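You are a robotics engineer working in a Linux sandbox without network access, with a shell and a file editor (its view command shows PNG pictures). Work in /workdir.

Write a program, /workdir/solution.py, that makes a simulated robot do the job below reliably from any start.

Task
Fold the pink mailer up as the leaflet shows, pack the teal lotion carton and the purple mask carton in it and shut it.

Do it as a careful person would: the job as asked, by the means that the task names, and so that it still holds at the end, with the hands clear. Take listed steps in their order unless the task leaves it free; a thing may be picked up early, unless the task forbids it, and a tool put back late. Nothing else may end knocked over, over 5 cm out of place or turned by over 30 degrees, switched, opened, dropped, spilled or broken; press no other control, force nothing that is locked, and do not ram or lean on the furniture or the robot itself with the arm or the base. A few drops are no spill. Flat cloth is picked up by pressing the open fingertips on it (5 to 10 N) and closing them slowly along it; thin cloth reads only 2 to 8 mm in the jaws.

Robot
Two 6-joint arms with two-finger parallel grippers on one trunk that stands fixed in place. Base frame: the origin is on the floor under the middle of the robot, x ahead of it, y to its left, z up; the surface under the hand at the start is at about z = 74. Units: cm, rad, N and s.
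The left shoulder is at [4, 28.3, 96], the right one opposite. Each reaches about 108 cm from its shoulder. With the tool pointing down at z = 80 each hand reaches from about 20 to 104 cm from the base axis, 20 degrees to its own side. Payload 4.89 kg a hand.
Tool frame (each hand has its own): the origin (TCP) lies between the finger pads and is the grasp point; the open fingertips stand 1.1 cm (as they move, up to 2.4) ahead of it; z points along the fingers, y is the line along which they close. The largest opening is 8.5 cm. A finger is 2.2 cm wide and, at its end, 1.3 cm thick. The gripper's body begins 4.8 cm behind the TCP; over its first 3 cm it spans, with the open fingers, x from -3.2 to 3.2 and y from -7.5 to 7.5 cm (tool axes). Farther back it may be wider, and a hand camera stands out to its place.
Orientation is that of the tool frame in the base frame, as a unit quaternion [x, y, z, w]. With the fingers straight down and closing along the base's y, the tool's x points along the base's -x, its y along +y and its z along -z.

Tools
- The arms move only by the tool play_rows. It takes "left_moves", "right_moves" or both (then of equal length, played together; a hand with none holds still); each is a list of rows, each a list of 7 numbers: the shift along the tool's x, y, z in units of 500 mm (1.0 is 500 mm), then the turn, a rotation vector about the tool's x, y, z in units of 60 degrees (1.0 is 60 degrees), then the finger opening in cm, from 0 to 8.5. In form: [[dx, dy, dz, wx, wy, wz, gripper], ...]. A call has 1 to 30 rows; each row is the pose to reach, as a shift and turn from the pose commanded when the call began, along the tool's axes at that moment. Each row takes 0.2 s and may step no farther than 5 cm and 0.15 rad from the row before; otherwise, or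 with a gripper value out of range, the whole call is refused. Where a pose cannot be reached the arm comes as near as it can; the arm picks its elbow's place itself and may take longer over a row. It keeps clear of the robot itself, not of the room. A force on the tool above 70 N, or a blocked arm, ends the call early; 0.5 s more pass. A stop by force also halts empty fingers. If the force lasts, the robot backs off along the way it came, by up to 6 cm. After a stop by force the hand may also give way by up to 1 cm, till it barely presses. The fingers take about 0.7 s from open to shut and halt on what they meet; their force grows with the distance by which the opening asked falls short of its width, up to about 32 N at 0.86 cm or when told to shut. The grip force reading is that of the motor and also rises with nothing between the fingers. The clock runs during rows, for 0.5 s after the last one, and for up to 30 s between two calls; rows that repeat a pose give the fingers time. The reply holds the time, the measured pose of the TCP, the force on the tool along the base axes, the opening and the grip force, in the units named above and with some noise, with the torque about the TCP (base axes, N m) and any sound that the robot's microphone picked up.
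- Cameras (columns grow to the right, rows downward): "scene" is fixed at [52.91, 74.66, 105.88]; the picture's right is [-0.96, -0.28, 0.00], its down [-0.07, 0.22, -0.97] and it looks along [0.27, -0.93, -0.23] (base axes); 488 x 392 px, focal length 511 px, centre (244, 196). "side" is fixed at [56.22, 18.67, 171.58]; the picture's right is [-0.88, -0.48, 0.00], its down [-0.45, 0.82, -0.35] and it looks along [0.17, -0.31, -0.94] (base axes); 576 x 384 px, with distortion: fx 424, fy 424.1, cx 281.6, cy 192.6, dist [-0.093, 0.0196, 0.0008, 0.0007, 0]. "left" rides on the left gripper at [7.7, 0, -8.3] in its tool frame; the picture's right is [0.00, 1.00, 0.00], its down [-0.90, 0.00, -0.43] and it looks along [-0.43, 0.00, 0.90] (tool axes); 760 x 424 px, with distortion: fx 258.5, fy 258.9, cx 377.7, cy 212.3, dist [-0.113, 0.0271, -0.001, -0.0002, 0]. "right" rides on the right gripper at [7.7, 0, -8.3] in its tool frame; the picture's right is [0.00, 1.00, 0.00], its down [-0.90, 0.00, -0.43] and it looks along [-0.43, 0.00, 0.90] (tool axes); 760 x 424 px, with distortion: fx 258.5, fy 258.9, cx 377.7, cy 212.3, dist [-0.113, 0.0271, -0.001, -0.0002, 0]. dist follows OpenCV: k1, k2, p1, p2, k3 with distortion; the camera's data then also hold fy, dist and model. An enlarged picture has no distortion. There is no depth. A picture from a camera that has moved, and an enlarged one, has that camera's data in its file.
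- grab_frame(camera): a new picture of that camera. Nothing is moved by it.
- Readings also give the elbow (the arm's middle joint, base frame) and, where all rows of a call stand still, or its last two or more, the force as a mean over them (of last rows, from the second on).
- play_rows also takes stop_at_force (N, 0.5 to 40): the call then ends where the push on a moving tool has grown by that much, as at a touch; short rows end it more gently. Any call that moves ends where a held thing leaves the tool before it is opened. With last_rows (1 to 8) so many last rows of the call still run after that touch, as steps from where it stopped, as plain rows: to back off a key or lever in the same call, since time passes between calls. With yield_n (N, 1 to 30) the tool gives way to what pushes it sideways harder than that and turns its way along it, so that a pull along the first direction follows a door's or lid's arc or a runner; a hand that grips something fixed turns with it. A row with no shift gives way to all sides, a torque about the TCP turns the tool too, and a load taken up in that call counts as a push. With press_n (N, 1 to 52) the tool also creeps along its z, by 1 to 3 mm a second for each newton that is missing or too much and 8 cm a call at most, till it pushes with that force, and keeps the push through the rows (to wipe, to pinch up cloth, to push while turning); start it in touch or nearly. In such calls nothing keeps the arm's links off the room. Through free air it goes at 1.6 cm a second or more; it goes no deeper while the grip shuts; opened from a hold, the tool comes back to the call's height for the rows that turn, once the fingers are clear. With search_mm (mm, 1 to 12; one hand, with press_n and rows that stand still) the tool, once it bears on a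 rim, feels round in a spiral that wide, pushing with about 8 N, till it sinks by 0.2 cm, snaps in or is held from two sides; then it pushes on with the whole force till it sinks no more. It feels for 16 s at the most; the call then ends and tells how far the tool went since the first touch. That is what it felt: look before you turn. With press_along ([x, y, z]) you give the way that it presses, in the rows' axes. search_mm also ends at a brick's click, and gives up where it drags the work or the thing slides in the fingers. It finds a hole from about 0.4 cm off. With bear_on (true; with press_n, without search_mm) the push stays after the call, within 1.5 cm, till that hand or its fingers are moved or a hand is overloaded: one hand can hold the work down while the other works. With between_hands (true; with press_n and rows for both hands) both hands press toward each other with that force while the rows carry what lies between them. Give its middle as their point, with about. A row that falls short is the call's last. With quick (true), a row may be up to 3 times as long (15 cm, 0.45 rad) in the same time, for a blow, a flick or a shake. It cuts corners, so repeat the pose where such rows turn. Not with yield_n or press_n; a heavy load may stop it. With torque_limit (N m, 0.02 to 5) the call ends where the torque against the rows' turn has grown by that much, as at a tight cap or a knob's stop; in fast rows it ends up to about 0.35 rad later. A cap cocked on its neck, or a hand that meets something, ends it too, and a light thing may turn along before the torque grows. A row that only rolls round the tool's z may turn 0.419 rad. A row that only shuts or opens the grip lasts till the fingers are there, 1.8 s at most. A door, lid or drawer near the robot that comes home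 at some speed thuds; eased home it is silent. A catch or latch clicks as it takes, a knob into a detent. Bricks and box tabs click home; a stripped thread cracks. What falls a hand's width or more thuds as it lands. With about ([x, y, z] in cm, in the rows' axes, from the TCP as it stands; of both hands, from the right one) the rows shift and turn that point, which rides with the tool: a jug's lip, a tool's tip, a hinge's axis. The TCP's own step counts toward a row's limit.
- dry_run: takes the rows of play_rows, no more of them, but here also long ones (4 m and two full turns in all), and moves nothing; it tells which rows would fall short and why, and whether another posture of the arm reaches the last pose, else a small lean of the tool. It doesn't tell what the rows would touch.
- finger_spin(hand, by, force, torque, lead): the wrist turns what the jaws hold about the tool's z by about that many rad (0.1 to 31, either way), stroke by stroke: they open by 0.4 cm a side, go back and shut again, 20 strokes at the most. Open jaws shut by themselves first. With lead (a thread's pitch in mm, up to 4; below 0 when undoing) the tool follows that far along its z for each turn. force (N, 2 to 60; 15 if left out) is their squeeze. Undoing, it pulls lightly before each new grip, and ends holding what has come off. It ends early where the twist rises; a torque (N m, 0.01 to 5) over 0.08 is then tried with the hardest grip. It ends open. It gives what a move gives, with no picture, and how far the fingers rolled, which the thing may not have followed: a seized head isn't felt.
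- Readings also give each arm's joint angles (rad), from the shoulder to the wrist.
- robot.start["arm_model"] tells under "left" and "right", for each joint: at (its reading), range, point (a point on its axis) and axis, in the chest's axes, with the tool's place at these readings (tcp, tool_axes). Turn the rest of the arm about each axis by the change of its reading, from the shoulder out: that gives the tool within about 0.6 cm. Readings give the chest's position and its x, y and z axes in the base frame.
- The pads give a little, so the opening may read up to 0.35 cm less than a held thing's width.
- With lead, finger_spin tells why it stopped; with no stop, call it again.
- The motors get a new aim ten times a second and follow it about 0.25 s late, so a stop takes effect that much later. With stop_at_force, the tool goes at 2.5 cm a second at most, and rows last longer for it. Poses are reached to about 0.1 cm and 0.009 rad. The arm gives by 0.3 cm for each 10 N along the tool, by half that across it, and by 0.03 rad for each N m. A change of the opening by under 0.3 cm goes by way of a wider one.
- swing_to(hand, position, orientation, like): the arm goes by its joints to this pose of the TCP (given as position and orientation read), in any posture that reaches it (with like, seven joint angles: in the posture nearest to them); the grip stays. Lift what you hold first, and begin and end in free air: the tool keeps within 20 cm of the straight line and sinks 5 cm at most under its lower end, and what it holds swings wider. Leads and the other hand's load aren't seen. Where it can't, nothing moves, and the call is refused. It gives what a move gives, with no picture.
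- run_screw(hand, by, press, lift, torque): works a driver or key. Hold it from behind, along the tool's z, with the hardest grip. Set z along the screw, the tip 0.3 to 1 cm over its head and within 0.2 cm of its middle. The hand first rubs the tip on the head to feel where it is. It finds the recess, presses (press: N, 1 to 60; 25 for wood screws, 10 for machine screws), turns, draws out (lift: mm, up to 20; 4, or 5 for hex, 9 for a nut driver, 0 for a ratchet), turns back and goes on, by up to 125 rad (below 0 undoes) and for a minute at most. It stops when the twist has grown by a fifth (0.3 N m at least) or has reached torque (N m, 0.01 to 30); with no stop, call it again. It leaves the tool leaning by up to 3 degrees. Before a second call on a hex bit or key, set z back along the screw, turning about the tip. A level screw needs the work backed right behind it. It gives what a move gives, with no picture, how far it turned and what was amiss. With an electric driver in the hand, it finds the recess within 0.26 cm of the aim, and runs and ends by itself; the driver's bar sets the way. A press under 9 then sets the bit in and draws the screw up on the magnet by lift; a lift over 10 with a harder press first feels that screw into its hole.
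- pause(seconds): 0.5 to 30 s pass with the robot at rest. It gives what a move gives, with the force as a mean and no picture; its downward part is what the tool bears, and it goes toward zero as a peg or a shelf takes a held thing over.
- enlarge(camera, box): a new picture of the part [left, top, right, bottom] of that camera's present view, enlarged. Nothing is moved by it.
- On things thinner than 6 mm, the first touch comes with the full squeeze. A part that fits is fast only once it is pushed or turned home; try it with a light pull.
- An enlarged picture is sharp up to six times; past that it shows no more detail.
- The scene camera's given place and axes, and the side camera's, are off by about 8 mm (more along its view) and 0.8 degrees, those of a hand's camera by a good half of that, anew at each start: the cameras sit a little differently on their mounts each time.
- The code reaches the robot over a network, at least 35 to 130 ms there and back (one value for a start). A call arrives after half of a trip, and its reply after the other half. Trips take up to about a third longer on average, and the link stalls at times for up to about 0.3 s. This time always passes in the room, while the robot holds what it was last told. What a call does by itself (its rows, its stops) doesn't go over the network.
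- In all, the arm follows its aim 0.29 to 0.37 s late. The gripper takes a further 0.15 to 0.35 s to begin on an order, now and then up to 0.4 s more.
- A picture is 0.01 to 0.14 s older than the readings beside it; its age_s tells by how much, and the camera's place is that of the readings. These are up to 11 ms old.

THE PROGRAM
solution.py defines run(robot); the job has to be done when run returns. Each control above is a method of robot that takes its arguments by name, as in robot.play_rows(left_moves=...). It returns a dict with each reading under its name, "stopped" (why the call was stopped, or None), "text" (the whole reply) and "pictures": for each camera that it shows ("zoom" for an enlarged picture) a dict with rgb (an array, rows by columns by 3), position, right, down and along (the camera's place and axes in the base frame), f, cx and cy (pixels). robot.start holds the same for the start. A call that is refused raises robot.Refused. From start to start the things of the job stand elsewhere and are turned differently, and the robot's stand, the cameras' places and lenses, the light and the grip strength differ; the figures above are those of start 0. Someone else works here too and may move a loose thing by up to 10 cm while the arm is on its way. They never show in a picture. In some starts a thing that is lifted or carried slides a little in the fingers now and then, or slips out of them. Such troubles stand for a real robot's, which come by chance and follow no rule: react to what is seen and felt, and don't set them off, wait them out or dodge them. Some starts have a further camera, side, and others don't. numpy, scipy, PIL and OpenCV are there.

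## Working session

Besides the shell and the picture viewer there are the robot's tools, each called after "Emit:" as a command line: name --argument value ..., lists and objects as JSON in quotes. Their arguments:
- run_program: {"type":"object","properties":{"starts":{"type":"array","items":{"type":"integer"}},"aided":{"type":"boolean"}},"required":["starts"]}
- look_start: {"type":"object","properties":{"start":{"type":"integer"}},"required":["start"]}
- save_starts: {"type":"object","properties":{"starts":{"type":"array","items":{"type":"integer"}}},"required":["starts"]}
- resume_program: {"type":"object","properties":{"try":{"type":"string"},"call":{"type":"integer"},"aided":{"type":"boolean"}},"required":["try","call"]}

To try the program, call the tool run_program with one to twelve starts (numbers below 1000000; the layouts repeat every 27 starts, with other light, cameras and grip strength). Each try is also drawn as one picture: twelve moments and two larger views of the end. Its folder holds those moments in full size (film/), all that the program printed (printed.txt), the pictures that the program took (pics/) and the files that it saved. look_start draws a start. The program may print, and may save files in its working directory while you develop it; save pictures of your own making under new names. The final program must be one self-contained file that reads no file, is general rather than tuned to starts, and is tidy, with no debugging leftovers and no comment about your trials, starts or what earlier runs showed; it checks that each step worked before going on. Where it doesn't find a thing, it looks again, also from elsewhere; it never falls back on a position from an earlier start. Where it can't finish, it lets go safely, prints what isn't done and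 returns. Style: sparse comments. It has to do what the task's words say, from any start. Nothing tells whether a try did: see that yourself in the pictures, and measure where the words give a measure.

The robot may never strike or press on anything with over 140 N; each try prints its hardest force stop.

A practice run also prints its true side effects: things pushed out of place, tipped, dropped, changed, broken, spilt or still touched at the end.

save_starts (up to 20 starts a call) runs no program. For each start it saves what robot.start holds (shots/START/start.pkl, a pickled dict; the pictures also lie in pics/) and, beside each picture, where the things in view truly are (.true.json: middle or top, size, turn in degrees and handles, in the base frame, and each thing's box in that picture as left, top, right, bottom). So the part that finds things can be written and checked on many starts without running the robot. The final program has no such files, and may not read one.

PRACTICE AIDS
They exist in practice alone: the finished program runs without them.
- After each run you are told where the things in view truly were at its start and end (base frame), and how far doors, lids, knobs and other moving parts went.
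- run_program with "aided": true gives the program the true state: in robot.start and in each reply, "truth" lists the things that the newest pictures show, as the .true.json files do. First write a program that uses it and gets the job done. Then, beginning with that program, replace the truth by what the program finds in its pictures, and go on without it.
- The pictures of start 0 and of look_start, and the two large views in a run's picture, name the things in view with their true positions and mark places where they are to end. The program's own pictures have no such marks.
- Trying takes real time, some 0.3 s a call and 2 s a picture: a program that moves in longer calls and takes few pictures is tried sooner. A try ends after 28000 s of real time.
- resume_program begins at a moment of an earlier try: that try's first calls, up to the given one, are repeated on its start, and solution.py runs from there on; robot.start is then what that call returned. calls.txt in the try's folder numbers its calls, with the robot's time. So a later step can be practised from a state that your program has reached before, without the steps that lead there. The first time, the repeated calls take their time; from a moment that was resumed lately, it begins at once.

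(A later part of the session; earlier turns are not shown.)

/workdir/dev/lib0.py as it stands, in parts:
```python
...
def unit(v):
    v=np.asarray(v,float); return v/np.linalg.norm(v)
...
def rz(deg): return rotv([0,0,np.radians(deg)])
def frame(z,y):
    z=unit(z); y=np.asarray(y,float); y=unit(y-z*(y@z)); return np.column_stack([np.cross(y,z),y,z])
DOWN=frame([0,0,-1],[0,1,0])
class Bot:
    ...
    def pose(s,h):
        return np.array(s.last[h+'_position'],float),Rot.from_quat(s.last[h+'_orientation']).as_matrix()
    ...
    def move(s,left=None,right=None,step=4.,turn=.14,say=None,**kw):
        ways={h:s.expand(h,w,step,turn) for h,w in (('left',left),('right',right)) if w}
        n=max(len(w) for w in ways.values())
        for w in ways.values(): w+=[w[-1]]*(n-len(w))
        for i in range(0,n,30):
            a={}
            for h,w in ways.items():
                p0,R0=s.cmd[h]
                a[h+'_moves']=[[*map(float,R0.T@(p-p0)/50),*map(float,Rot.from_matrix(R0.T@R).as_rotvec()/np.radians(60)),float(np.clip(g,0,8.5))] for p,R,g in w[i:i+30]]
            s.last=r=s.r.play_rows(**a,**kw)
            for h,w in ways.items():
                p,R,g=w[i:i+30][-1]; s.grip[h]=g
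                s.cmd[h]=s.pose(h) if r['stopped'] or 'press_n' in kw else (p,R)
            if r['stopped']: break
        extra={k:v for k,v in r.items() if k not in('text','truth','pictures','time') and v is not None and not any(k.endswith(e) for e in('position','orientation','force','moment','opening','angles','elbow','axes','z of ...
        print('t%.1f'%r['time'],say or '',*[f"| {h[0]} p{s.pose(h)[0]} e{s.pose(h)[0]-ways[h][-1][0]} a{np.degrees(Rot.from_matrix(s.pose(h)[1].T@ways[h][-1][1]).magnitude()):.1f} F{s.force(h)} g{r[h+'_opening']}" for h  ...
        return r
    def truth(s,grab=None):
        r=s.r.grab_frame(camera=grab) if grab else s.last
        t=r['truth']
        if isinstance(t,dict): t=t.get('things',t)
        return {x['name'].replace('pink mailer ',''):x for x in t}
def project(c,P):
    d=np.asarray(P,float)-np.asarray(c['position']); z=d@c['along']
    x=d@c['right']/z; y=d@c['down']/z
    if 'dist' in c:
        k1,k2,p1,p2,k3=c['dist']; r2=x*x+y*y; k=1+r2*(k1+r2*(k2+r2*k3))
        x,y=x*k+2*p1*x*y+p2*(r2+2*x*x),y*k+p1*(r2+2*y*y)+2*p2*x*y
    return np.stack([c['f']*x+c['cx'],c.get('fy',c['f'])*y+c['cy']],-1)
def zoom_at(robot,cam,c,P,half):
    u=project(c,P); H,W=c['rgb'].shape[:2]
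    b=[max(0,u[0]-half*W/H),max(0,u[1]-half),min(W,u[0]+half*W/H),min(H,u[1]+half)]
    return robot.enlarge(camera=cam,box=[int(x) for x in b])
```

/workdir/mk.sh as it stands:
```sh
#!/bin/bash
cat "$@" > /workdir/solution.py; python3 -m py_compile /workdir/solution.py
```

```bash
cd /workdir; d=$(ls -d runs/* | tail -1); cat $d/printed.txt | cut -c1-400; ls $d/pics
```

```text
{'name': 'pink mailer', 'centre': [69.0, 5.4, 74.1], 'size': [17.6, 10.3, 0.3], 'yaw': -92.0, 'tilt': 0, 'foot_top_z': [74.0, 74.3]} 16 ['pink mailer', 'teal lotion carton', 'inside', 'purple mask carton', 'right inner wall', 'right wall top', 'right outer wall', 'right front ear', 'right back ear', 'left inner wall', 'teal colour bowl', 'left wall top', 'front wall', 'left outer wall', 'right lid
t2.1  | r p[ 54.79 -39.94 104.9 ] e[-0.21  0.06 -0.1 ] a0.3 F[-0.5 -0.3  1.1] g8.55 
[[-0.91  0.   -0.42]
 [ 0.    1.    0.  ]
 [ 0.42  0.   -0.91]]
t5.0  | l p[ 76.28   8.56 100.12] e[-0.89  3.43  0.8 ] a2.7 F[-0.2 -0.4  0.3] g8.51 {'left hand out of reach, approached as far as the arm can': 'row 9 (row 9: joint 3 at its end (1 is at the shoulder); short by 3.3 cm and 0.052 rad)'}
['pink mailer', 'teal lotion carton', 'inside', 'purple mask carton', 'back wall', 'left back ear', 'lid', 'left outer wall', 'left lid wing', 'left wall top', 'right back ear', 'front wall', 'right lid wing', 'left inner wall', 'left front ear', 'right outer wall']
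t9.2  | l p[70.04 38.19 80.12] e[0.04 3.19 0.12] a2.8 F[0.5 1.3 0.4] g8.51 
t10.7  | l p[70.03 38.17 80.12] e[0.03 3.17 0.12] a2.8 F[0.2  0.18 0.  ] g8.51 
t15.2 touch | l p[70.29 38.14 75.13] e[0.29 3.14 1.13] a2.8 F[-0.8 -1.2 -0.7] g8.51 {'stopped': "stopped in row 20 (left hand): the force on the tool changed by as much as was asked; the commanded pose now lies on the row's line, as far along as the tool got", 'stopped in row 20 (left hand)': "the force on the tool changed by as much as was asked; the commanded pose now lies on the row's line, as 
time: 15.2
left_position: [70.29, 38.14, 75.13]
left_orientation: [0.001, 1.0, -0.001, 0.024]
left_ft_force: [-0.8, -1.2, -0.7]
left_moment: [-0.01, 0.01, 0.04]
left_opening: 8.51
left_grasp_force: 0.2
left_joint angles: [-0.152, 0.682, 0.0, 1.766, 2.496, 1.562, -0.154]
left_elbow: [32.56, 45.55, 12
[70.29 38.14 75.14] [ 0.05 -0.25 -0.06]
t17.3  | l p[70.35 38.2  76.07] e[ 0.06  0.06 -0.06] a0.1 F[-0.1 -0.6 -0.3] g8.51 
t19.1  | l p[69.94 34.95 79.97] e[-0.06 -0.05 -0.03] a0.2 F[-0.2  -0.45  0.15] g4.02 
t22.7 touch | l p[70.05 34.92 76.25] e[ 0.05 -0.08  2.25] a0.2 F[0.  0.6 0.5] g4.02 {'stopped': "stopped in row 15 (left hand): the force on the tool changed by as much as was asked; the commanded pose now lies on the row's line, as far along as the tool got", 'stopped in row 15 (left hand)': "the force on the tool changed by as much as was asked; the commanded pose now lies on the row's line, as 
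time: 22.7
left_position: [70.05, 34.92, 76.25]
left_orientation: [0.001, 1.0, 0.0, 0.001]
left_ft_force: [0.0, 0.6, 0.5]
left_moment: [0.02, 0.02, 0.02]
left_opening: 4.02
left_grasp_force: 0.0
left_joint angles: [-0.099, 0.672, 0.0, 1.726, 2.398, 1.571, -0.101]
left_elbow: [32.37, 44.11, 129.4]
ri
[70.11 35.   76.26] [0.21 0.24 0.12]
t24.9  | l p[70.03 34.9  77.18] e[-0.02 -0.02 -0.07] a0.2 F[ 0.   0.3 -0.1] g4.02 
t26.5  | l p[69.97 35.08 79.94] e[-0.03  0.08 -0.06] a0.5 F[-0.38 -0.09  0.2 ] g0.0 
t30.0 touch | l p[69.88 35.01 76.38] e[-0.12  0.01  2.38] a0.5 F[ 0.5 -1.2  0.8] g0.0 {'stopped': "stopped in row 14 (left hand): the force on the tool changed by as much as was asked; the commanded pose now lies on the row's line, as far along as the tool got", 'stopped in row 14 (left hand)': "the force on the tool changed by as much as was asked; the commanded pose now lies on the row's line, a
time: 30.0
left_position: [69.88, 35.01, 76.38]
left_orientation: [-0.003, 1.0, 0.0, -0.003]
left_ft_force: [0.5, -1.2, 0.8]
left_moment: [0.01, -0.01, 0.0]
left_opening: 0.0
left_grasp_force: 29.7
left_joint angles: [-0.101, 0.667, 0.0, 1.726, 2.389, 1.571, -0.094]
left_elbow: [32.07, 43.98, 129.53
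[69.88 35.01 76.38] [0.2  0.05 0.55]
t32.2  | l p[69.8  34.96 77.43] e[-0.08 -0.05  0.05] a0.5 F[-0.1 -0.5 -0.2] g0.0 
t35.1  | l p[70.   35.08 80.05] e[0.   0.08 0.05] a0.2 F[-0.8 -0.7 -0.7] g0.0 
t36.5  | l p[70.   35.08 80.06] e[0.   0.08 0.06] a0.1 F[-0.11  0.1  -0.12] g0.0 
t38.7  | l p[70.   35.08 80.06] e[0.   0.08 0.06] a0.1 F[0.08 0.08 0.14] g3.99 
t41.0  | l p[70.   35.08 80.06] e[0.   0.08 0.06] a0.1 F[-0.02 -0.03  0.06] g8.5 
000_left.json
000_left.png
000_right.json
000_right.png
000_scene.json
000_scene.png
000_side.json
000_side.png
003_left.json
003_left.png
005_zoom.json
005_zoom.png
006_zoom.json
006_zoom.png
007_zoom.json
007_zoom.png
008_zoom.json
008_zoom.png
009_left.json
009_left.png
017_zoom.json
017_zoom.png
023_zoom.json
023_zoom.png
029_zoom.json
029_zoom.png
033_zoom.json
033_zoom.png
035_zoom.json
035_zoom.png
038_zoom.json
038_zoom.png
```

```bash
cd /workdir; cat > mont.py <<'E'
import sys,glob
from PIL import Image, ImageDraw
def mont(files,out,cols=3,w=None):
    ims=[Image.open(f).convert('RGB') for f in files]
    if w: ims=[i.resize((w,int(i.height*w/i.width)),Image.LANCZOS) for i in ims]
    W=max(i.width for i in ims);H=max(i.height for i in ims)
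    M=Image.new('RGB',(W*cols,H*((len(ims)+cols-1)//cols)))
    for k,(i,f) in enumerate(zip(ims,files)):
        ImageDraw.Draw(i).text((3,3),f.split('/')[-1][:-4],fill=(255,255,0))
        M.paste(i,(W*(k%cols),H*(k//cols)))
    M.save(out)
if __name__=='__main__':
    mont(sys.argv[3:],'/workdir/m.png',int(sys.argv[1]),int(sys.argv[2]) or None)
E
d=runs/004_start7/pics; python3 mont.py 2 0 $d/00[5-8]_zoom.png; cp m.png m1.png; python3 mont.py 3 0 $d/0[1-3]*_zoom.png
```

```text
(no output)
```

View /workdir/m1.png

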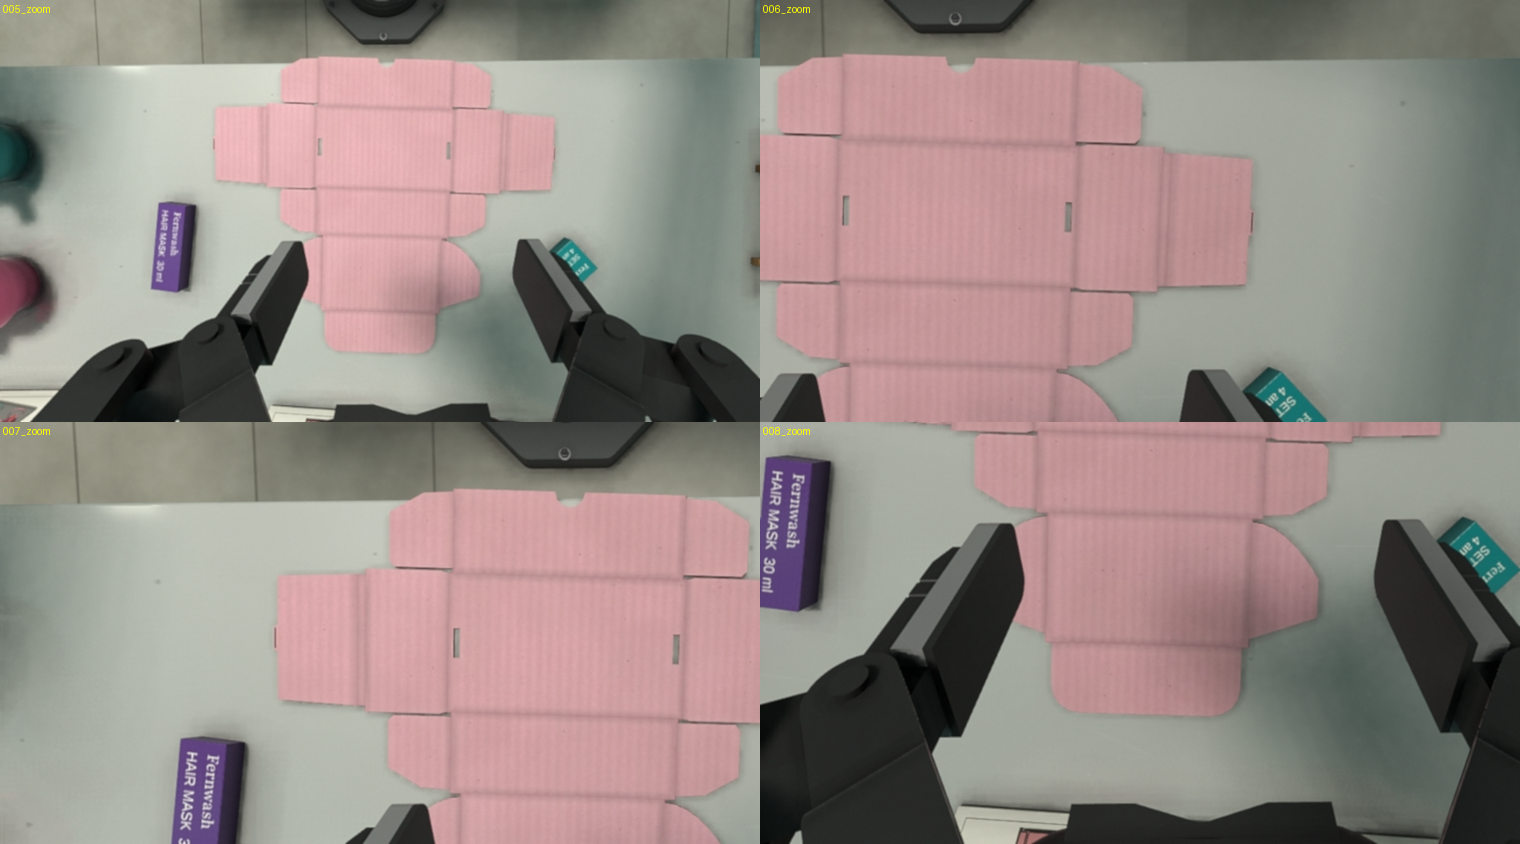

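View /workdir/m.png

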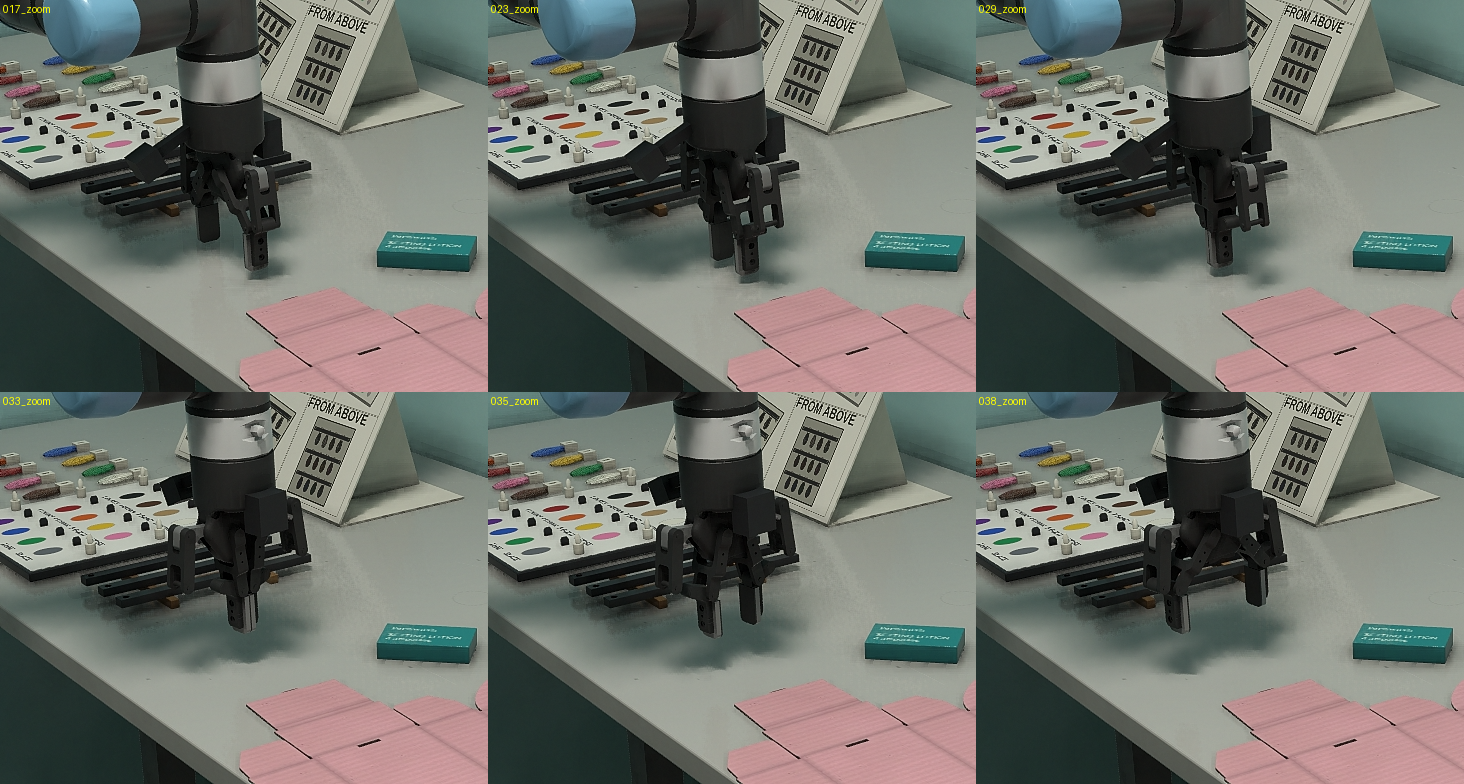

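```bash
cd /workdir; cat > dev/e2.py <<'E'
def run(robot):
    b=Bot(robot)
    sc=robot.start['pictures']['scene']
    b.move(left=[([50,50,105],DOWN,8.5)])
    P=np.array([62,-15,92.])
    out=[]
    d=P+[0,0,8]-sc['position']; d[2]=0; d=unit(d); print(d, np.linalg.norm(P-sc['position']))
    for k,R in enumerate((frame([0,0,-1],d),frame([0,0,-1],np.cross([0,0,1],d)),frame([0,0,-1],-np.cross([0,0,1],d)))):
        for g in ((0,8.5) if k!=1 else (0,3,6,8.5)):
            b.move(right=[(P,R,g)]+[(P,R,g)]*3)
            for off,half in ((9,95),(1,40)):
                z=zoom_at(robot,'scene',sc,P+[0,0,off],half)['pictures']['zoom']
                out.append((k,g,half,b.pose('right'),z))
    pickle.dump(out,open('g.pkl','wb'))
E
./mk.sh dev/lib0.py dev/e2.py
cat > ortho.py <<'E'
import json,numpy as np,cv2,sys
sys.path.insert(0,'dev'); from lib0 import *
def load(f):
    c=json.load(open(f[:-4]+'.json')); c={k:(np.array(v) if isinstance(v,list) else v) for k,v in c.items()}
    c['rgb']=cv2.imread(f)[...,::-1].copy(); return c
def plane(c,O,ex,ey,xr,yr,ppc,grid=1):
    xs=np.arange(xr[0],xr[1],1/ppc); ys=np.arange(yr[1],yr[0],-1/ppc)
    X,Y=np.meshgrid(xs,ys); P=O+X[...,None]*ex+Y[...,None]*ey
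    u=project(c,P).astype(np.float32); im=cv2.remap(c['rgb'],u[...,0],u[...,1],cv2.INTER_CUBIC)
    if grid:
        o=im.copy()
        for x in range(int(np.ceil(xr[0])),int(xr[1])+1,grid):
            px=int(round((x-xr[0])*ppc)); cv2.line(o,(px,0),(px,im.shape[0]),(255,255,0) if x%5==0 else (0,255,255),1)
            if x%5==0: cv2.putText(im,str(x),(px+2,12),0,.45,(255,0,0),1); cv2.putText(o,str(x),(px+2,12),0,.45,(255,0,0),1)
        for y in range(int(np.ceil(yr[0])),int(yr[1])+1,grid):
            py=int(round((yr[1]-y)*ppc)); cv2.line(o,(0,py),(im.shape[1],py),(255,255,0) if y%5==0 else (0,255,255),1)
            if y%5==0: cv2.putText(im,str(y),(2,py-2),0,.45,(255,0,0),1); cv2.putText(o,str(y),(2,py-2),0,.45,(255,0,0),1)
        im=cv2.addWeighted(im,.7,o,.3,0)
    return im
E
python3 -c "
from ortho import *
c=load('runs/004_start7/pics/005_zoom.png'); M=rz(-92)
im=plane(c,np.array([69,5.4,74.2]),M[:,0],M[:,1],(-24,24),(-13,29),26)
cv2.imwrite('m1.png',im[...,::-1])"
```

```text
(no output)
```

Emit:
run_program --starts '[6]' --aided true

```text
start 6: the program ran to its end; ended at 28 s after 25 calls; force stops 0; side effects: none; picture: runs/005_start6/film.png
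truly, at the start (base frame, cm): pink mailer middle [69.4, -6.4, 74.2], turned -95.0 degrees; teal lotion carton middle [64.9, 23.5, 74.9], turned 62.0 degrees; pink mailer inside top [69.8, -6.4, 74.4], turned -95.0 degrees; purple mask carton middle [83.8, -29.3, 74.9], turned 132.0 degrees; clamp bar middle [73.0, 39.8, 75.4], turned 0.0 degrees; pink mailer left inner wall middle [71.0, 12.1, 74.3], turned to -0.2 degrees (shut 90.0, open 0.0); clamp bar middle [73.0, 44.0, 75.4], turned 0.0 degrees; bar rest middle [73.0, 44.0, 74.5], turned 0.0 degrees; pink mailer left wall top middle [70.7, 8.8, 74.3], turned to -0.2 degrees (shut 90.0, open 0.0); clamp bar middle [73.0, 48.2, 75.4], turned 0.0 degrees; pink mailer left outer wall middle [70.5, 5.5, 74.3], turned to -0.4 degrees (shut 90.0, open 0.0); pink mailer left front ear middle [62.3, 5.0, 74.3], turned to -0.1 degrees (shut 90.0, open 0.0); pink mailer left back ear middle [78.4, 3.6, 74.3], turned to -0.0 degrees (shut 90.0, open 0.0); pink mailer right front ear middle [60.5, -16.4, 74.2], turned to 1.0 degrees (shut 90.0, open 0.0); pink mailer right wall top middle [68.1, -21.6, 74.1], turned to 0.1 degrees (shut 90.0, open 0.0); pink mailer right inner wall middle [67.8, -24.9, 74.1], turned to 0.1 degrees (shut 90.0, open 0.0)
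truly, at the end (base frame, cm): pink mailer middle [70.8, -3.3, 74.3], turned -102.0 degrees; teal lotion carton middle [64.9, 23.5, 74.9], turned 62.0 degrees; pink mailer inside top [71.1, -3.4, 74.4], turned -102.0 degrees; purple mask carton middle [83.8, -29.3, 74.9], turned 132.0 degrees; pink mailer right front ear middle [60.7, -12.3, 74.2], turned to 0.9 degrees (shut 90.0, open 0.0); pink mailer right outer wall middle [68.4, -15.0, 74.1], turned to 0.8 degrees (shut 90.0, open 0.0); pink mailer right wall top middle [67.7, -18.3, 74.1], turned to 0.1 degrees (shut 90.0, open 0.0); pink mailer right inner wall middle [67.0, -21.5, 74.2], turned to 0.1 degrees (shut 90.0, open 0.0); pink mailer front wall middle [62.8, -1.7, 74.3], turned to 0.1 degrees (shut 90.0, open 0.0); pink mailer right back ear middle [76.5, -15.5, 74.2], turned to 1.1 degrees (shut 90.0, open 0.0); pink mailer back wall middle [78.8, -5.0, 74.3], turned to -0.1 degrees (shut 90.0, open 0.0); pink mailer right lid wing middle [84.7, -16.4, 74.2], turned to 1.0 degrees (shut 90.0, open 0.0); pink mailer left front ear middle [65.0, 8.8, 74.4], turned to -0.1 degrees (shut 90.0, open 0.0); pink mailer left outer wall middle [73.2, 8.3, 74.4], turned to -0.6 degrees (shut 90.0, open 0.0); pink mailer lid middle [86.7, -6.6, 74.3], turned to 0.0 degrees (shut 90.0, open 0.0); pink mailer left back ear middle [80.8, 5.6, 74.4], turned to -0.0 degrees (shut 90.0, open 0.0)
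truly, parts that move: pink mailer left inner wall turns from 90 (shut) to 0 (open) degrees: -0.2 at the start, -0.2 to -0.2 on the way, -0.2 at the end; pink mailer left wall top turns from 90 (shut) to 0 (open) degrees: -0.2 at the start, -0.2 to -0.2 on the way, -0.2 at the end; pink mailer left outer wall turns from 90 (shut) to 0 (open) degrees: -0.4 at the start, -0.6 to -0.3 on the way, -0.6 at the end; pink mailer left front ear turns from 90 (shut) to 0 (open) degrees: -0.1 at the start, -0.1 to -0.1 on the way, -0.1 at the end; pink mailer left back ear turns from 90 (shut) to 0 (open) degrees: -0 at the start, -0 to -0 on the way, -0 at the end; pink mailer right front ear turns from 90 (shut) to 0 (open) degrees: 1 at the start, 0.9 to 1 on the way, 0.9 at the end; pink mailer right wall top turns from 90 (shut) to 0 (open) degrees: 0.1 at the start, 0.1 to 0.2 on the way, 0.1 at the end; pink mailer right inner wall turns from 90 (shut) to 0 (open) degrees: 0.1 at the start, 0.1 to 0.1 on the way, 0.1 at the end
t2.4  | l p[ 49.88  49.96 105.01] e[-0.12 -0.04  0.01] a0.3 F[-0.4 -0.4  0. ] g8.53 
[ 0.35 -0.94  0.  ] 92.92188870228586
t7.7  | r p[ 62.01 -15.07  91.94] e[ 0.01 -0.07 -0.06] a0.2 F[ 0.18 -0.17 -0.24] g0.01 
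t10.3  | r p[ 62.01 -15.07  91.94] e[ 0.01 -0.07 -0.06] a0.2 F[ 0.02 -0.15 -0.12] g8.53 
t14.3  | r p[ 61.94 -14.99  92.08] e[-0.06  0.01  0.08] a0.0 F[ 0.16 -0.04  0.31] g0.0 
t16.5  | r p[ 61.94 -14.99  92.08] e[-0.06  0.01  0.08] a0.0 F[-0.38  0.1  -0.03] g3.0 
t18.9  | r p[ 61.94 -14.99  92.08] e[-0.06  0.01  0.08] a0.0 F[ 0.12 -0.03 -0.12] g5.98 
t21.1  | r p[ 61.94 -14.99  92.08] e[-0.06  0.01  0.08] a0.0 F[ 0.04  0.08 -0.03] g8.48 
t24.8  | r p[ 62.16 -15.21  91.82] e[ 0.16 -0.21 -0.18] a87.1 F[-0.6 -0.9  0.1] g3.72 {'right hand out of reach, approached as far as the arm can': 'row 13 (row 13: joint 6 at its end (1 is at the shoulder); short by 0.3 cm and 0.157 rad)'}
t27.6  | r p[ 62.06 -15.23  91.86] e[ 0.06 -0.23 -0.14] a87.1 F[ 0.    0.21 -0.06] g8.52
```

View /workdir/m1.png

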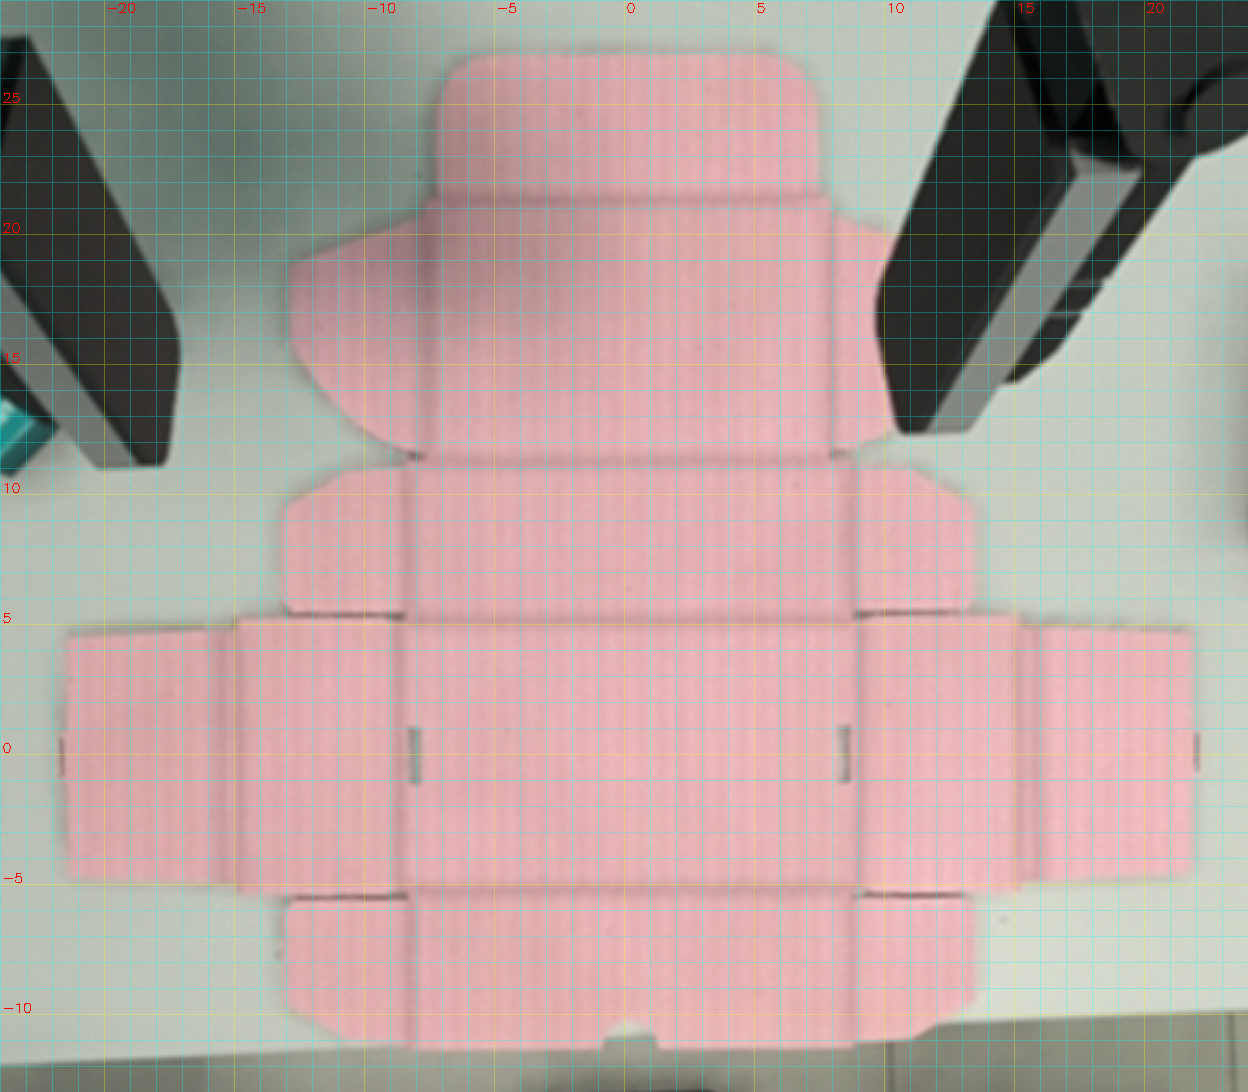

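```bash
cd /workdir; python3 -c "
from ortho import *
G=pickle.load(open('runs/005_start6/g.pkl','rb'))
big=[];small=[]
for k,g,half,(p,R),z in G:
    if k==2: continue
    ex=R[:,0] if k==0 else R[:,1]
    if half==95 and g in (0,8.5): big.append(plane(z,p,ex,-R[:,2],(-12,12),(-4,26),17))
    if half==40: small.append(plane(z,p,ex,-R[:,2],(-8,8),(-4,9),34))
cv2.imwrite('m1.png',np.hstack(big)[...,::-1])
cv2.imwrite('m.png',np.vstack([np.hstack(small[:3]),np.hstack(small[3:])])[...,::-1])
"
```

```text
(no output)
```

View /workdir/m1.png

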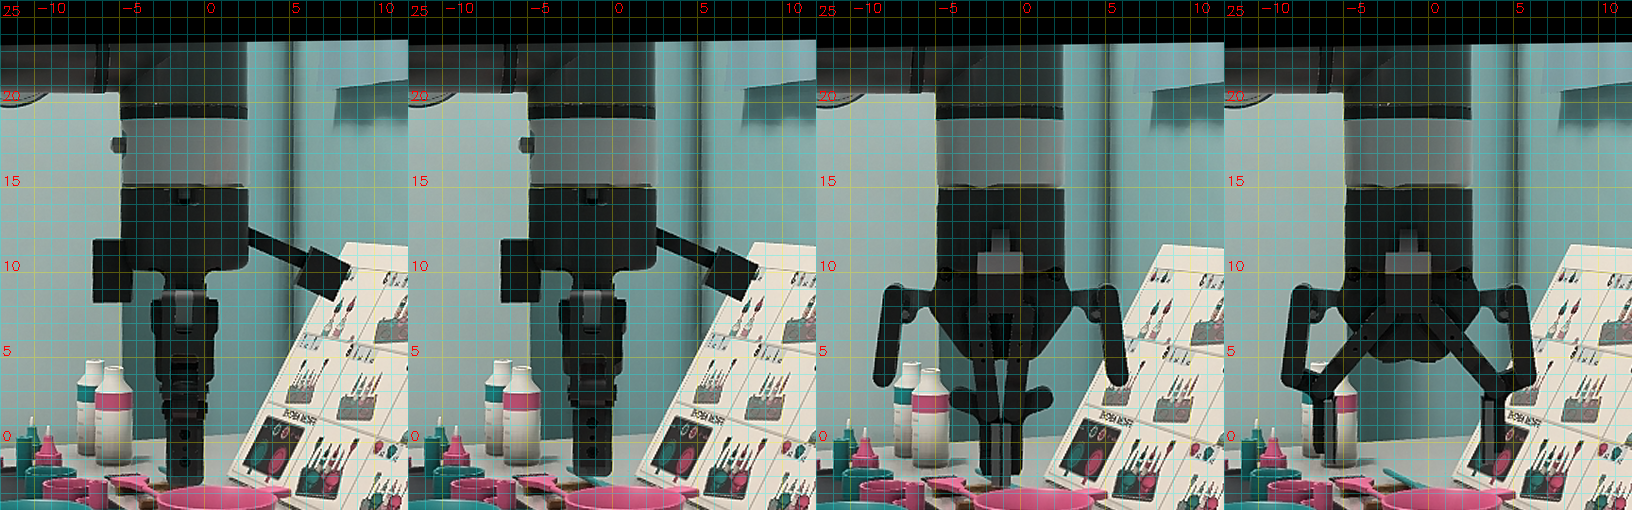

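View /workdir/m.png

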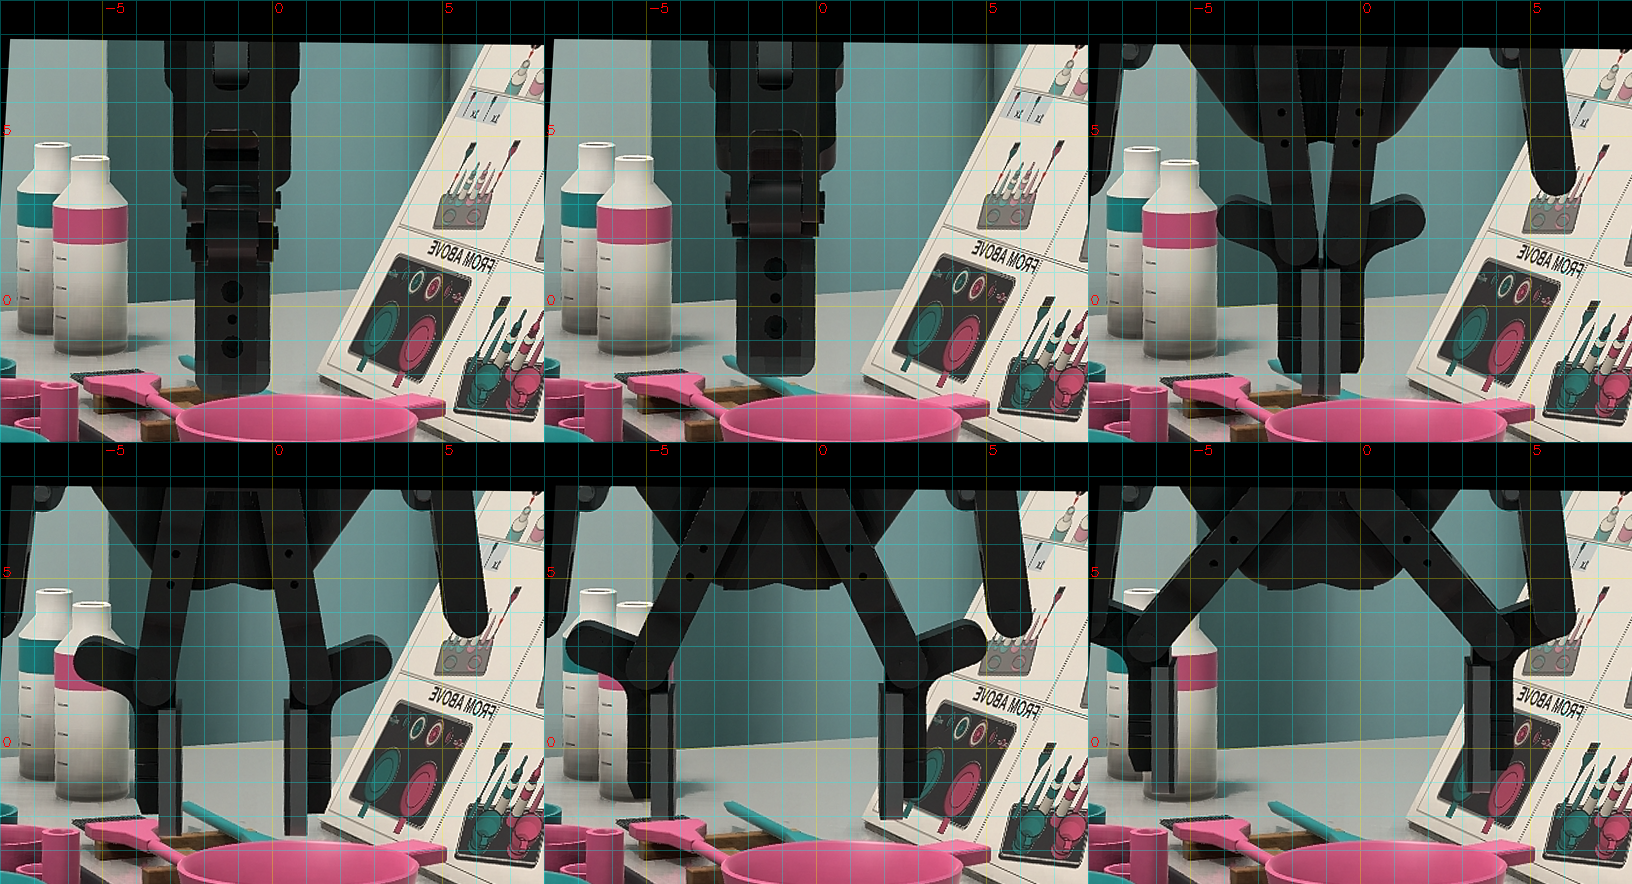

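```bash
cd /workdir; cat >> dev/lib0.py <<'E'
def tiplen(g): return 2.39-(5.7-np.sqrt(5.7**2-max(g/2-.68,0)**2))
def zoomT(b,P,half=60,cam='side'):
    r=zoom_at(b.r,cam,b.r.start['pictures'][cam],P,half); t=r['truth']
    return {x['name'].replace('pink mailer ',''):x for x in t}
def show(T,tag=''):
    m=T.get('pink mailer')
    print('   ',tag,(m['centre'],m['yaw'],m['tilt']) if m else '',{k:v['now'] for k,v in T.items() if 'now' in v and abs(v['now'])>.5})
E
sed -i "s/extra={k:v for/extra={k[:30]:str(v)[:90] for/; s/if k not in('text','truth','pictures','time')/if k not in('text','truth','pictures','time','stopped')/" dev/lib0.py
cat > dev/e3.py <<'E'
def run(robot):
    b=Bot(robot); T=b.truth(); m=T['pink mailer']
    c=np.array(m['centre']); M=rz(m['yaw'])
    R=rz(m['yaw']+90)@DOWN
    b.move(left=[(c+[0,0,8],R,8.5),(c+[0,0,2],R,8.5)],right=[([60,-25,95],DOWN,0)])
    b.move(left=[(c+[0,0,0],R,8.5)],stop_at_force=3,step=.3,say='touch')
    p=b.cmd['left'][0]
    b.move(left=[(p,R)]*3,press_n=6,say='press')
    show(zoomT(b,c,80))
    p=b.cmd['left'][0]
    b.move(left=[(p+[4,-5.4,0],DOWN)],step=.5,turn=.02,press_n=6,say='drag')
    show(b.truth(),'nopic')
    T=zoomT(b,c,80); show(T)
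    m=T['pink mailer']; c=np.array(m['centre']); M=rz(m['yaw']); c[2]=74
    W=lambda *v: c+M@np.array(v,float)
    b.move(left=[(b.cmd['left'][0]+[0,0,4],None,8.5)])
    RL=frame(M@[.5,0,-.866],M@[0,1,0]*-1)
    print(RL)
    def tip(P,R,g=0): return (P-R[:,2]*tiplen(g),R,g)
    b.move(left=[tip(W(-5,1,4),RL),tip(W(-5,1,1.5),RL)])
    b.move(left=[tip(W(-5,1,0),RL)],stop_at_force=3,step=.3,say='touch')
    b.move(left=[b.cmd['left']]*4,press_n=10,bear_on=True,press_along=list(RL.T@[0,0,-1]),say='bear')
    RR=rz(m['yaw']+90)@DOWN
    b.move(right=[tip(W(5,-13,8),RR),tip(W(5,-13,1),RR)])
    b.move(right=[tip(W(5,-13,-1),RR)],stop_at_force=2,step=.2,say='table')
    p=b.cmd['right'][0]
    b.move(right=[(p+M@[0,1.5,0],RR)],stop_at_force=2.5,step=.1,say='edge')
    p=b.pose('right')[0]; print(M.T@(p-c))
    r=6.05
    def arc(a): return (p+M@[0,r*(1-np.cos(np.radians(a)))+.05,r*np.sin(np.radians(a))],RR)
    for a0,a1 in ((0,10),(10,20),(20,30)):
        b.move(right=[arc(a) for a in np.linspace(a0,a1,4)[1:]]+[arc(a1)]*2,say=f'arc {a1}')
        show(zoomT(b,W(0,-6,0),50))
    zoomT(b,W(0,-6,3),90,'scene')
    q=b.cmd['right'][0]; q=M.T@(q-c)
    for y in (-8.5,-6.3):
        b.move(right=[(W(5,y,q[2]),RR)],step=.5); b.move(right=[(None,None)]*3)
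        show(zoomT(b,W(0,-6,0),50),'held')
        zoomT(b,W(0,-6,3),90,'scene')
        b.move(right=[(W(5,-11.5,q[2]-1.5),RR)],step=.7)
        show(zoomT(b,W(0,-6,0),50),'free')
        b.last=robot.pause(seconds=10)
        show(zoomT(b,W(0,-6,0),50),'10 s')
E
./mk.sh dev/lib0.py dev/e3.py
```

```text
(no output)
```

Emit:
run_program --starts '[7]' --aided true

```text
start 7: the program ran to its end; ended at 65 s after 36 calls; force stops 0; side effects: care box is still touched; picture: runs/006_start7/film.png
truly, at the start (base frame, cm): pink mailer middle [69.0, 5.4, 74.1], turned -92.0 degrees; teal lotion carton middle [85.5, 27.0, 74.9], turned -47.0 degrees; pink mailer inside top [69.4, 5.4, 74.3], turned -92.0 degrees; purple mask carton middle [81.1, -21.5, 74.9], turned -8.0 degrees; pink mailer right inner wall middle [68.3, -13.2, 74.1], turned to -0.0 degrees (shut 90.0, open 0.0); pink mailer right wall top middle [68.4, -9.9, 74.1], turned to -0.0 degrees (shut 90.0, open 0.0); pink mailer right outer wall middle [68.5, -6.5, 74.1], turned to -0.0 degrees (shut 90.0, open 0.0); pink mailer right front ear middle [60.5, -5.0, 74.1], turned to -0.0 degrees (shut 90.0, open 0.0); pink mailer right back ear middle [76.6, -5.7, 74.1], turned to 0.0 degrees (shut 90.0, open 0.0); pink mailer left inner wall middle [69.7, 23.9, 74.1], turned to -0.0 degrees (shut 90.0, open 0.0); teal colour bowl middle [70.3, -43.0, 76.6], turned 20.0 degrees; pink mailer left wall top middle [69.6, 20.6, 74.1], turned to -0.0 degrees (shut 90.0, open 0.0); pink mailer front wall middle [60.8, 5.7, 74.1], turned to 0.0 degrees (shut 90.0, open 0.0); pink mailer left outer wall middle [69.5, 17.3, 74.1], turned to -0.0 degrees (shut 90.0, open 0.0);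 pink mailer right lid wing middle [84.8, -5.2, 74.1], turned to 0.0 degrees (shut 90.0, open 0.0); pink mailer left front ear middle [61.4, 16.4, 74.1], turned to -0.0 degrees (shut 90.0, open 0.0)
truly, at the end (base frame, cm): pink mailer middle [71.9, 2.4, 74.1], turned -90.0 degrees; teal lotion carton middle [85.5, 27.0, 74.9], turned -47.0 degrees; pink mailer inside top [72.3, 2.4, 74.3], turned -90.0 degrees; purple mask carton middle [81.1, -21.5, 74.9], turned -8.0 degrees; pink mailer left outer wall middle [72.0, 14.3, 74.2], turned to 0.0 degrees (shut 90.0, open 0.0); pink mailer front wall middle [63.8, 2.4, 74.2], turned to 0.1 degrees (shut 90.0, open 0.0); pink mailer right front ear middle [63.9, -8.3, 74.2], turned to 0.0 degrees (shut 90.0, open 0.0); pink mailer left back ear middle [80.0, 13.1, 74.2], turned to 0.0 degrees (shut 90.0, open 0.0); pink mailer left wall top middle [72.0, 17.7, 74.2], turned to -0.0 degrees (shut 90.0, open 0.0); pink mailer back wall middle [80.2, 2.4, 74.1], turned to 0.0 degrees (shut 90.0, open 0.0); pink mailer left front ear middle [63.9, 13.2, 74.2], turned to 0.0 degrees (shut 90.0, open 0.0); pink mailer left inner wall middle [72.0, 21.0, 74.2], turned to -0.0 degrees (shut 90.0, open 0.0); pink mailer right outer wall middle [71.9, -9.5, 74.2], turned to 0.0 degrees (shut 90.0, open 0.0); pink mailer left lid wing middle [88.2, 12.3, 74.1], turned to 0.0 degrees (shut 90.0, open 0.0); pink mailer right wall top middle [71.9, -12.9, 74.2], turned to -0.0 degrees (shut 90.0, open 0.0); pink mailer lid middle [88.2, 2.4, 74.2], turned to -0.0 degrees (shut 90.0, open 0.0)
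truly, parts that move: pink mailer right inner wall turns from 90 (shut) to 0 (open) degrees: -0 at the start, -0 to -0 on the way, -0 at the end; pink mailer right wall top turns from 90 (shut) to 0 (open) degrees: -0 at the start, -0 to -0 on the way, -0 at the end; pink mailer right outer wall turns from 90 (shut) to 0 (open) degrees: -0 at the start, -0 to -0 on the way, 0 at the end; pink mailer right front ear turns from 90 (shut) to 0 (open) degrees: -0 at the start, -0 to -0 on the way, 0 at the end; pink mailer right back ear turns from 90 (shut) to 0 (open) degrees: 0 at the start, 0 to 0 on the way, 0 at the end; pink mailer left inner wall turns from 90 (shut) to 0 (open) degrees: -0 at the start, -0 to -0 on the way, -0 at the end; pink mailer left wall top turns from 90 (shut) to 0 (open) degrees: -0 at the start, -0 to -0 on the way, -0 at the end; pink mailer front wall turns from 90 (shut) to 0 (open) degrees: 0 at the start, 0 to 0.1 on the way, 0.1 at the end
87]]
t14.7  | l p[73.03  8.59 77.44] e[ 0.13 -0.01 -0.13] a0.4 F[ 0.4 -0.1 -1.6] g0.0 
t16.1 touch | l p[73.02  8.6  76.91] e[0.12 0.   0.84] a0.3 F[-0.4 -0.5 -0.2] g0.0 {'stopped in row 4 (left hand)': 'the force on the tool changed by as much as was asked; the commanded pose now lies on the '}
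t17.7 bear | l p[73.    8.61 76.87] e[-0.02  0.01 -0.04] a0.2 F[-0.56  0.22  8.9 ] g0.0 {'left_still pressing with': '10'}
t20.5  | r p[59.05 -2.08 77.86] e[0.15 0.52 0.47] a0.3 F[ 1.3  0.2 -0.1] g0.03 {'left_still pressing with': '10'}
t22.9 table | r p[59.13 -2.32 76.4 ] e[0.23 0.28 1.01] a0.3 F[-0.8  0.7  0.6] g0.03 {'left_still pressing with': '10', 'stopped in row 9 (right hand)': 'the force on the tool changed by as much as was asked; the commanded pose now lies on the '}
t24.2 edge | r p[59.21 -2.27 76.42] e[-1.42  0.05  0.02] a0.3 F[-0.5 -0.5  0.1] g0.03 {'left_still pressing with': '10', 'stopped in row 3 (right hand)': 'the force on the tool changed by as much as was asked; the commanded pose now lies on the '}
[  4.67 -12.69   2.42]
t26.1 arc 10 | r p[59.31 -2.12 77.46] e[-0.04  0.15 -0.01] a0.3 F[-0.19 -0.13  0.06] g0.03 {'left_still pressing with': '10'}
     ([71.9, 2.4, 74.1], -90.0, 0) {}
t28.0 arc 20 | r p[59.63 -2.27 78.5 ] e[0.01 0.   0.01] a0.3 F[ 0.12 -0.09  0.02] g0.03 {'left_still pressing with': '10'}
     ([71.9, 2.4, 74.1], -90.0, 0) {}
t29.9 arc 30 | r p[60.05 -2.19 79.4 ] e[-0.02  0.08 -0.05] a0.3 F[-0.06  0.35  0.  ] g0.03 {'left_still pressing with': '10'}
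     ([71.9, 2.4, 74.1], -90.0, 0) {}
t32.4  | r p[63.43 -2.55 79.33] e[ 0.03  0.05 -0.12] a0.3 F[ 0.5 -0.9 -0.9] g0.03 {'left_still pressing with': '10'}
t33.8  | r p[63.44 -2.54 79.35] e[ 0.04  0.06 -0.1 ] a0.3 F[ 0.08 -0.07  0.06] g0.03 {'left_still pressing with': '10'}
    held ([71.9, 2.4, 74.1], -90.0, 0) {}
t35.9  | r p[60.45 -2.66 77.88] e[ 0.05 -0.06 -0.07] a0.3 F[ 0.  -0.3  0. ] g0.03 {'left_still pressing with': '10'}
    free ([71.9, 2.4, 74.1], -90.0, 0) {}
    10 s ([71.9, 2.4, 74.1], -90.0, 0) {}
t49.8  | r p[65.67 -2.65 79.38] e[ 0.07 -0.05 -0.07] a0.3 F[ 0.1 -0.6 -0.4] g0.03 {'left_still pressing with': '10'}
t51.2  | r p[65.68 -2.64 79.4 ] e[ 0.08 -0.04 -0.05] a0.3 F[ 0.01 -0.48 -0.18] g0.03 {'left_still pressing with': '10'}
    held ([71.9, 2.4, 74.1], -90.0, 0) {}
t53.9  | r p[60.38 -2.57 77.94] e[-0.02  0.03 -0.01] a0.3 F[ 0.1  0.5 -0.2] g0.03 {'left_still pressing with': '10'}
    free ([71.9, 2.4, 74.1], -90.0, 0) {}
    10 s ([71.9, 2.4, 74.1], -90.0, 0) {}
```

```bash
cd /workdir; d=$(ls -d runs/* | tail -1); head -14 $d/printed.txt | cut -c1-300
```

```text
t3.2  | l p[68.73  5.58 76.03] e[-0.27  0.18 -0.07] a0.2 F[ 0.2  1.4 -0.7] g8.51 | r p[ 60.19 -24.73  95.2 ] e[0.19 0.27 0.2 ] a0.3 F[-0.2  0.1  0.6] g0.03 
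t4.8 touch | l p[68.96  5.4  75.37] e[-0.04  0.    1.27] a0.2 F[ 0.6  0.2 -0.3] g8.51 {'stopped in row 5 (left hand)': 'the force on the tool changed by as much as was asked; the commanded pose now lies on the '}
t6.2 press | l p[68.94  5.38 75.34] e[-0.02 -0.02 -0.03] a0.3 F[-0.61  2.02  7.09] g8.6 
     ([69.0, 5.3, 74.1], -92.0, 0) {}
t10.0 drag | l p[72.93 -0.04 75.35] e[-0.01 -0.02  0.01] a0.2 F[-1.2  2.2  6.1] g8.6 
    nopic ([71.9, 2.4, 74.1], -90.0, 0) {}
     ([71.9, 2.4, 74.1], -90.0, 0) {}
t11.3  | l p[72.95  0.05 79.18] e[ 0.02  0.09 -0.17] a0.0 F[ 0.2 -0.2  1.1] g8.48 
[[ 0.   -1.    0.  ]
 [-0.87 -0.   -0.5 ]
 [ 0.5   0.   -0.87]]
t14.7  | l p[73.03  8.59 77.44] e[ 0.13 -0.01 -0.13] a0.4 F[ 0.4 -0.1 -1.6] g0.0 
t16.1 touch | l p[73.02  8.6  76.91] e[0.12 0.   0.84] a0.3 F[-0.4 -0.5 -0.2] g0.0 {'stopped in row 4 (left hand)': 'the force on the tool changed by as much as was asked; the commanded pose now lies on the '}
t17.7 bear | l p[73.    8.61 76.87] e[-0.02  0.01 -0.04] a0.2 F[-0.56  0.22  8.9 ] g0.0 {'left_still pressing with': '10'}
```

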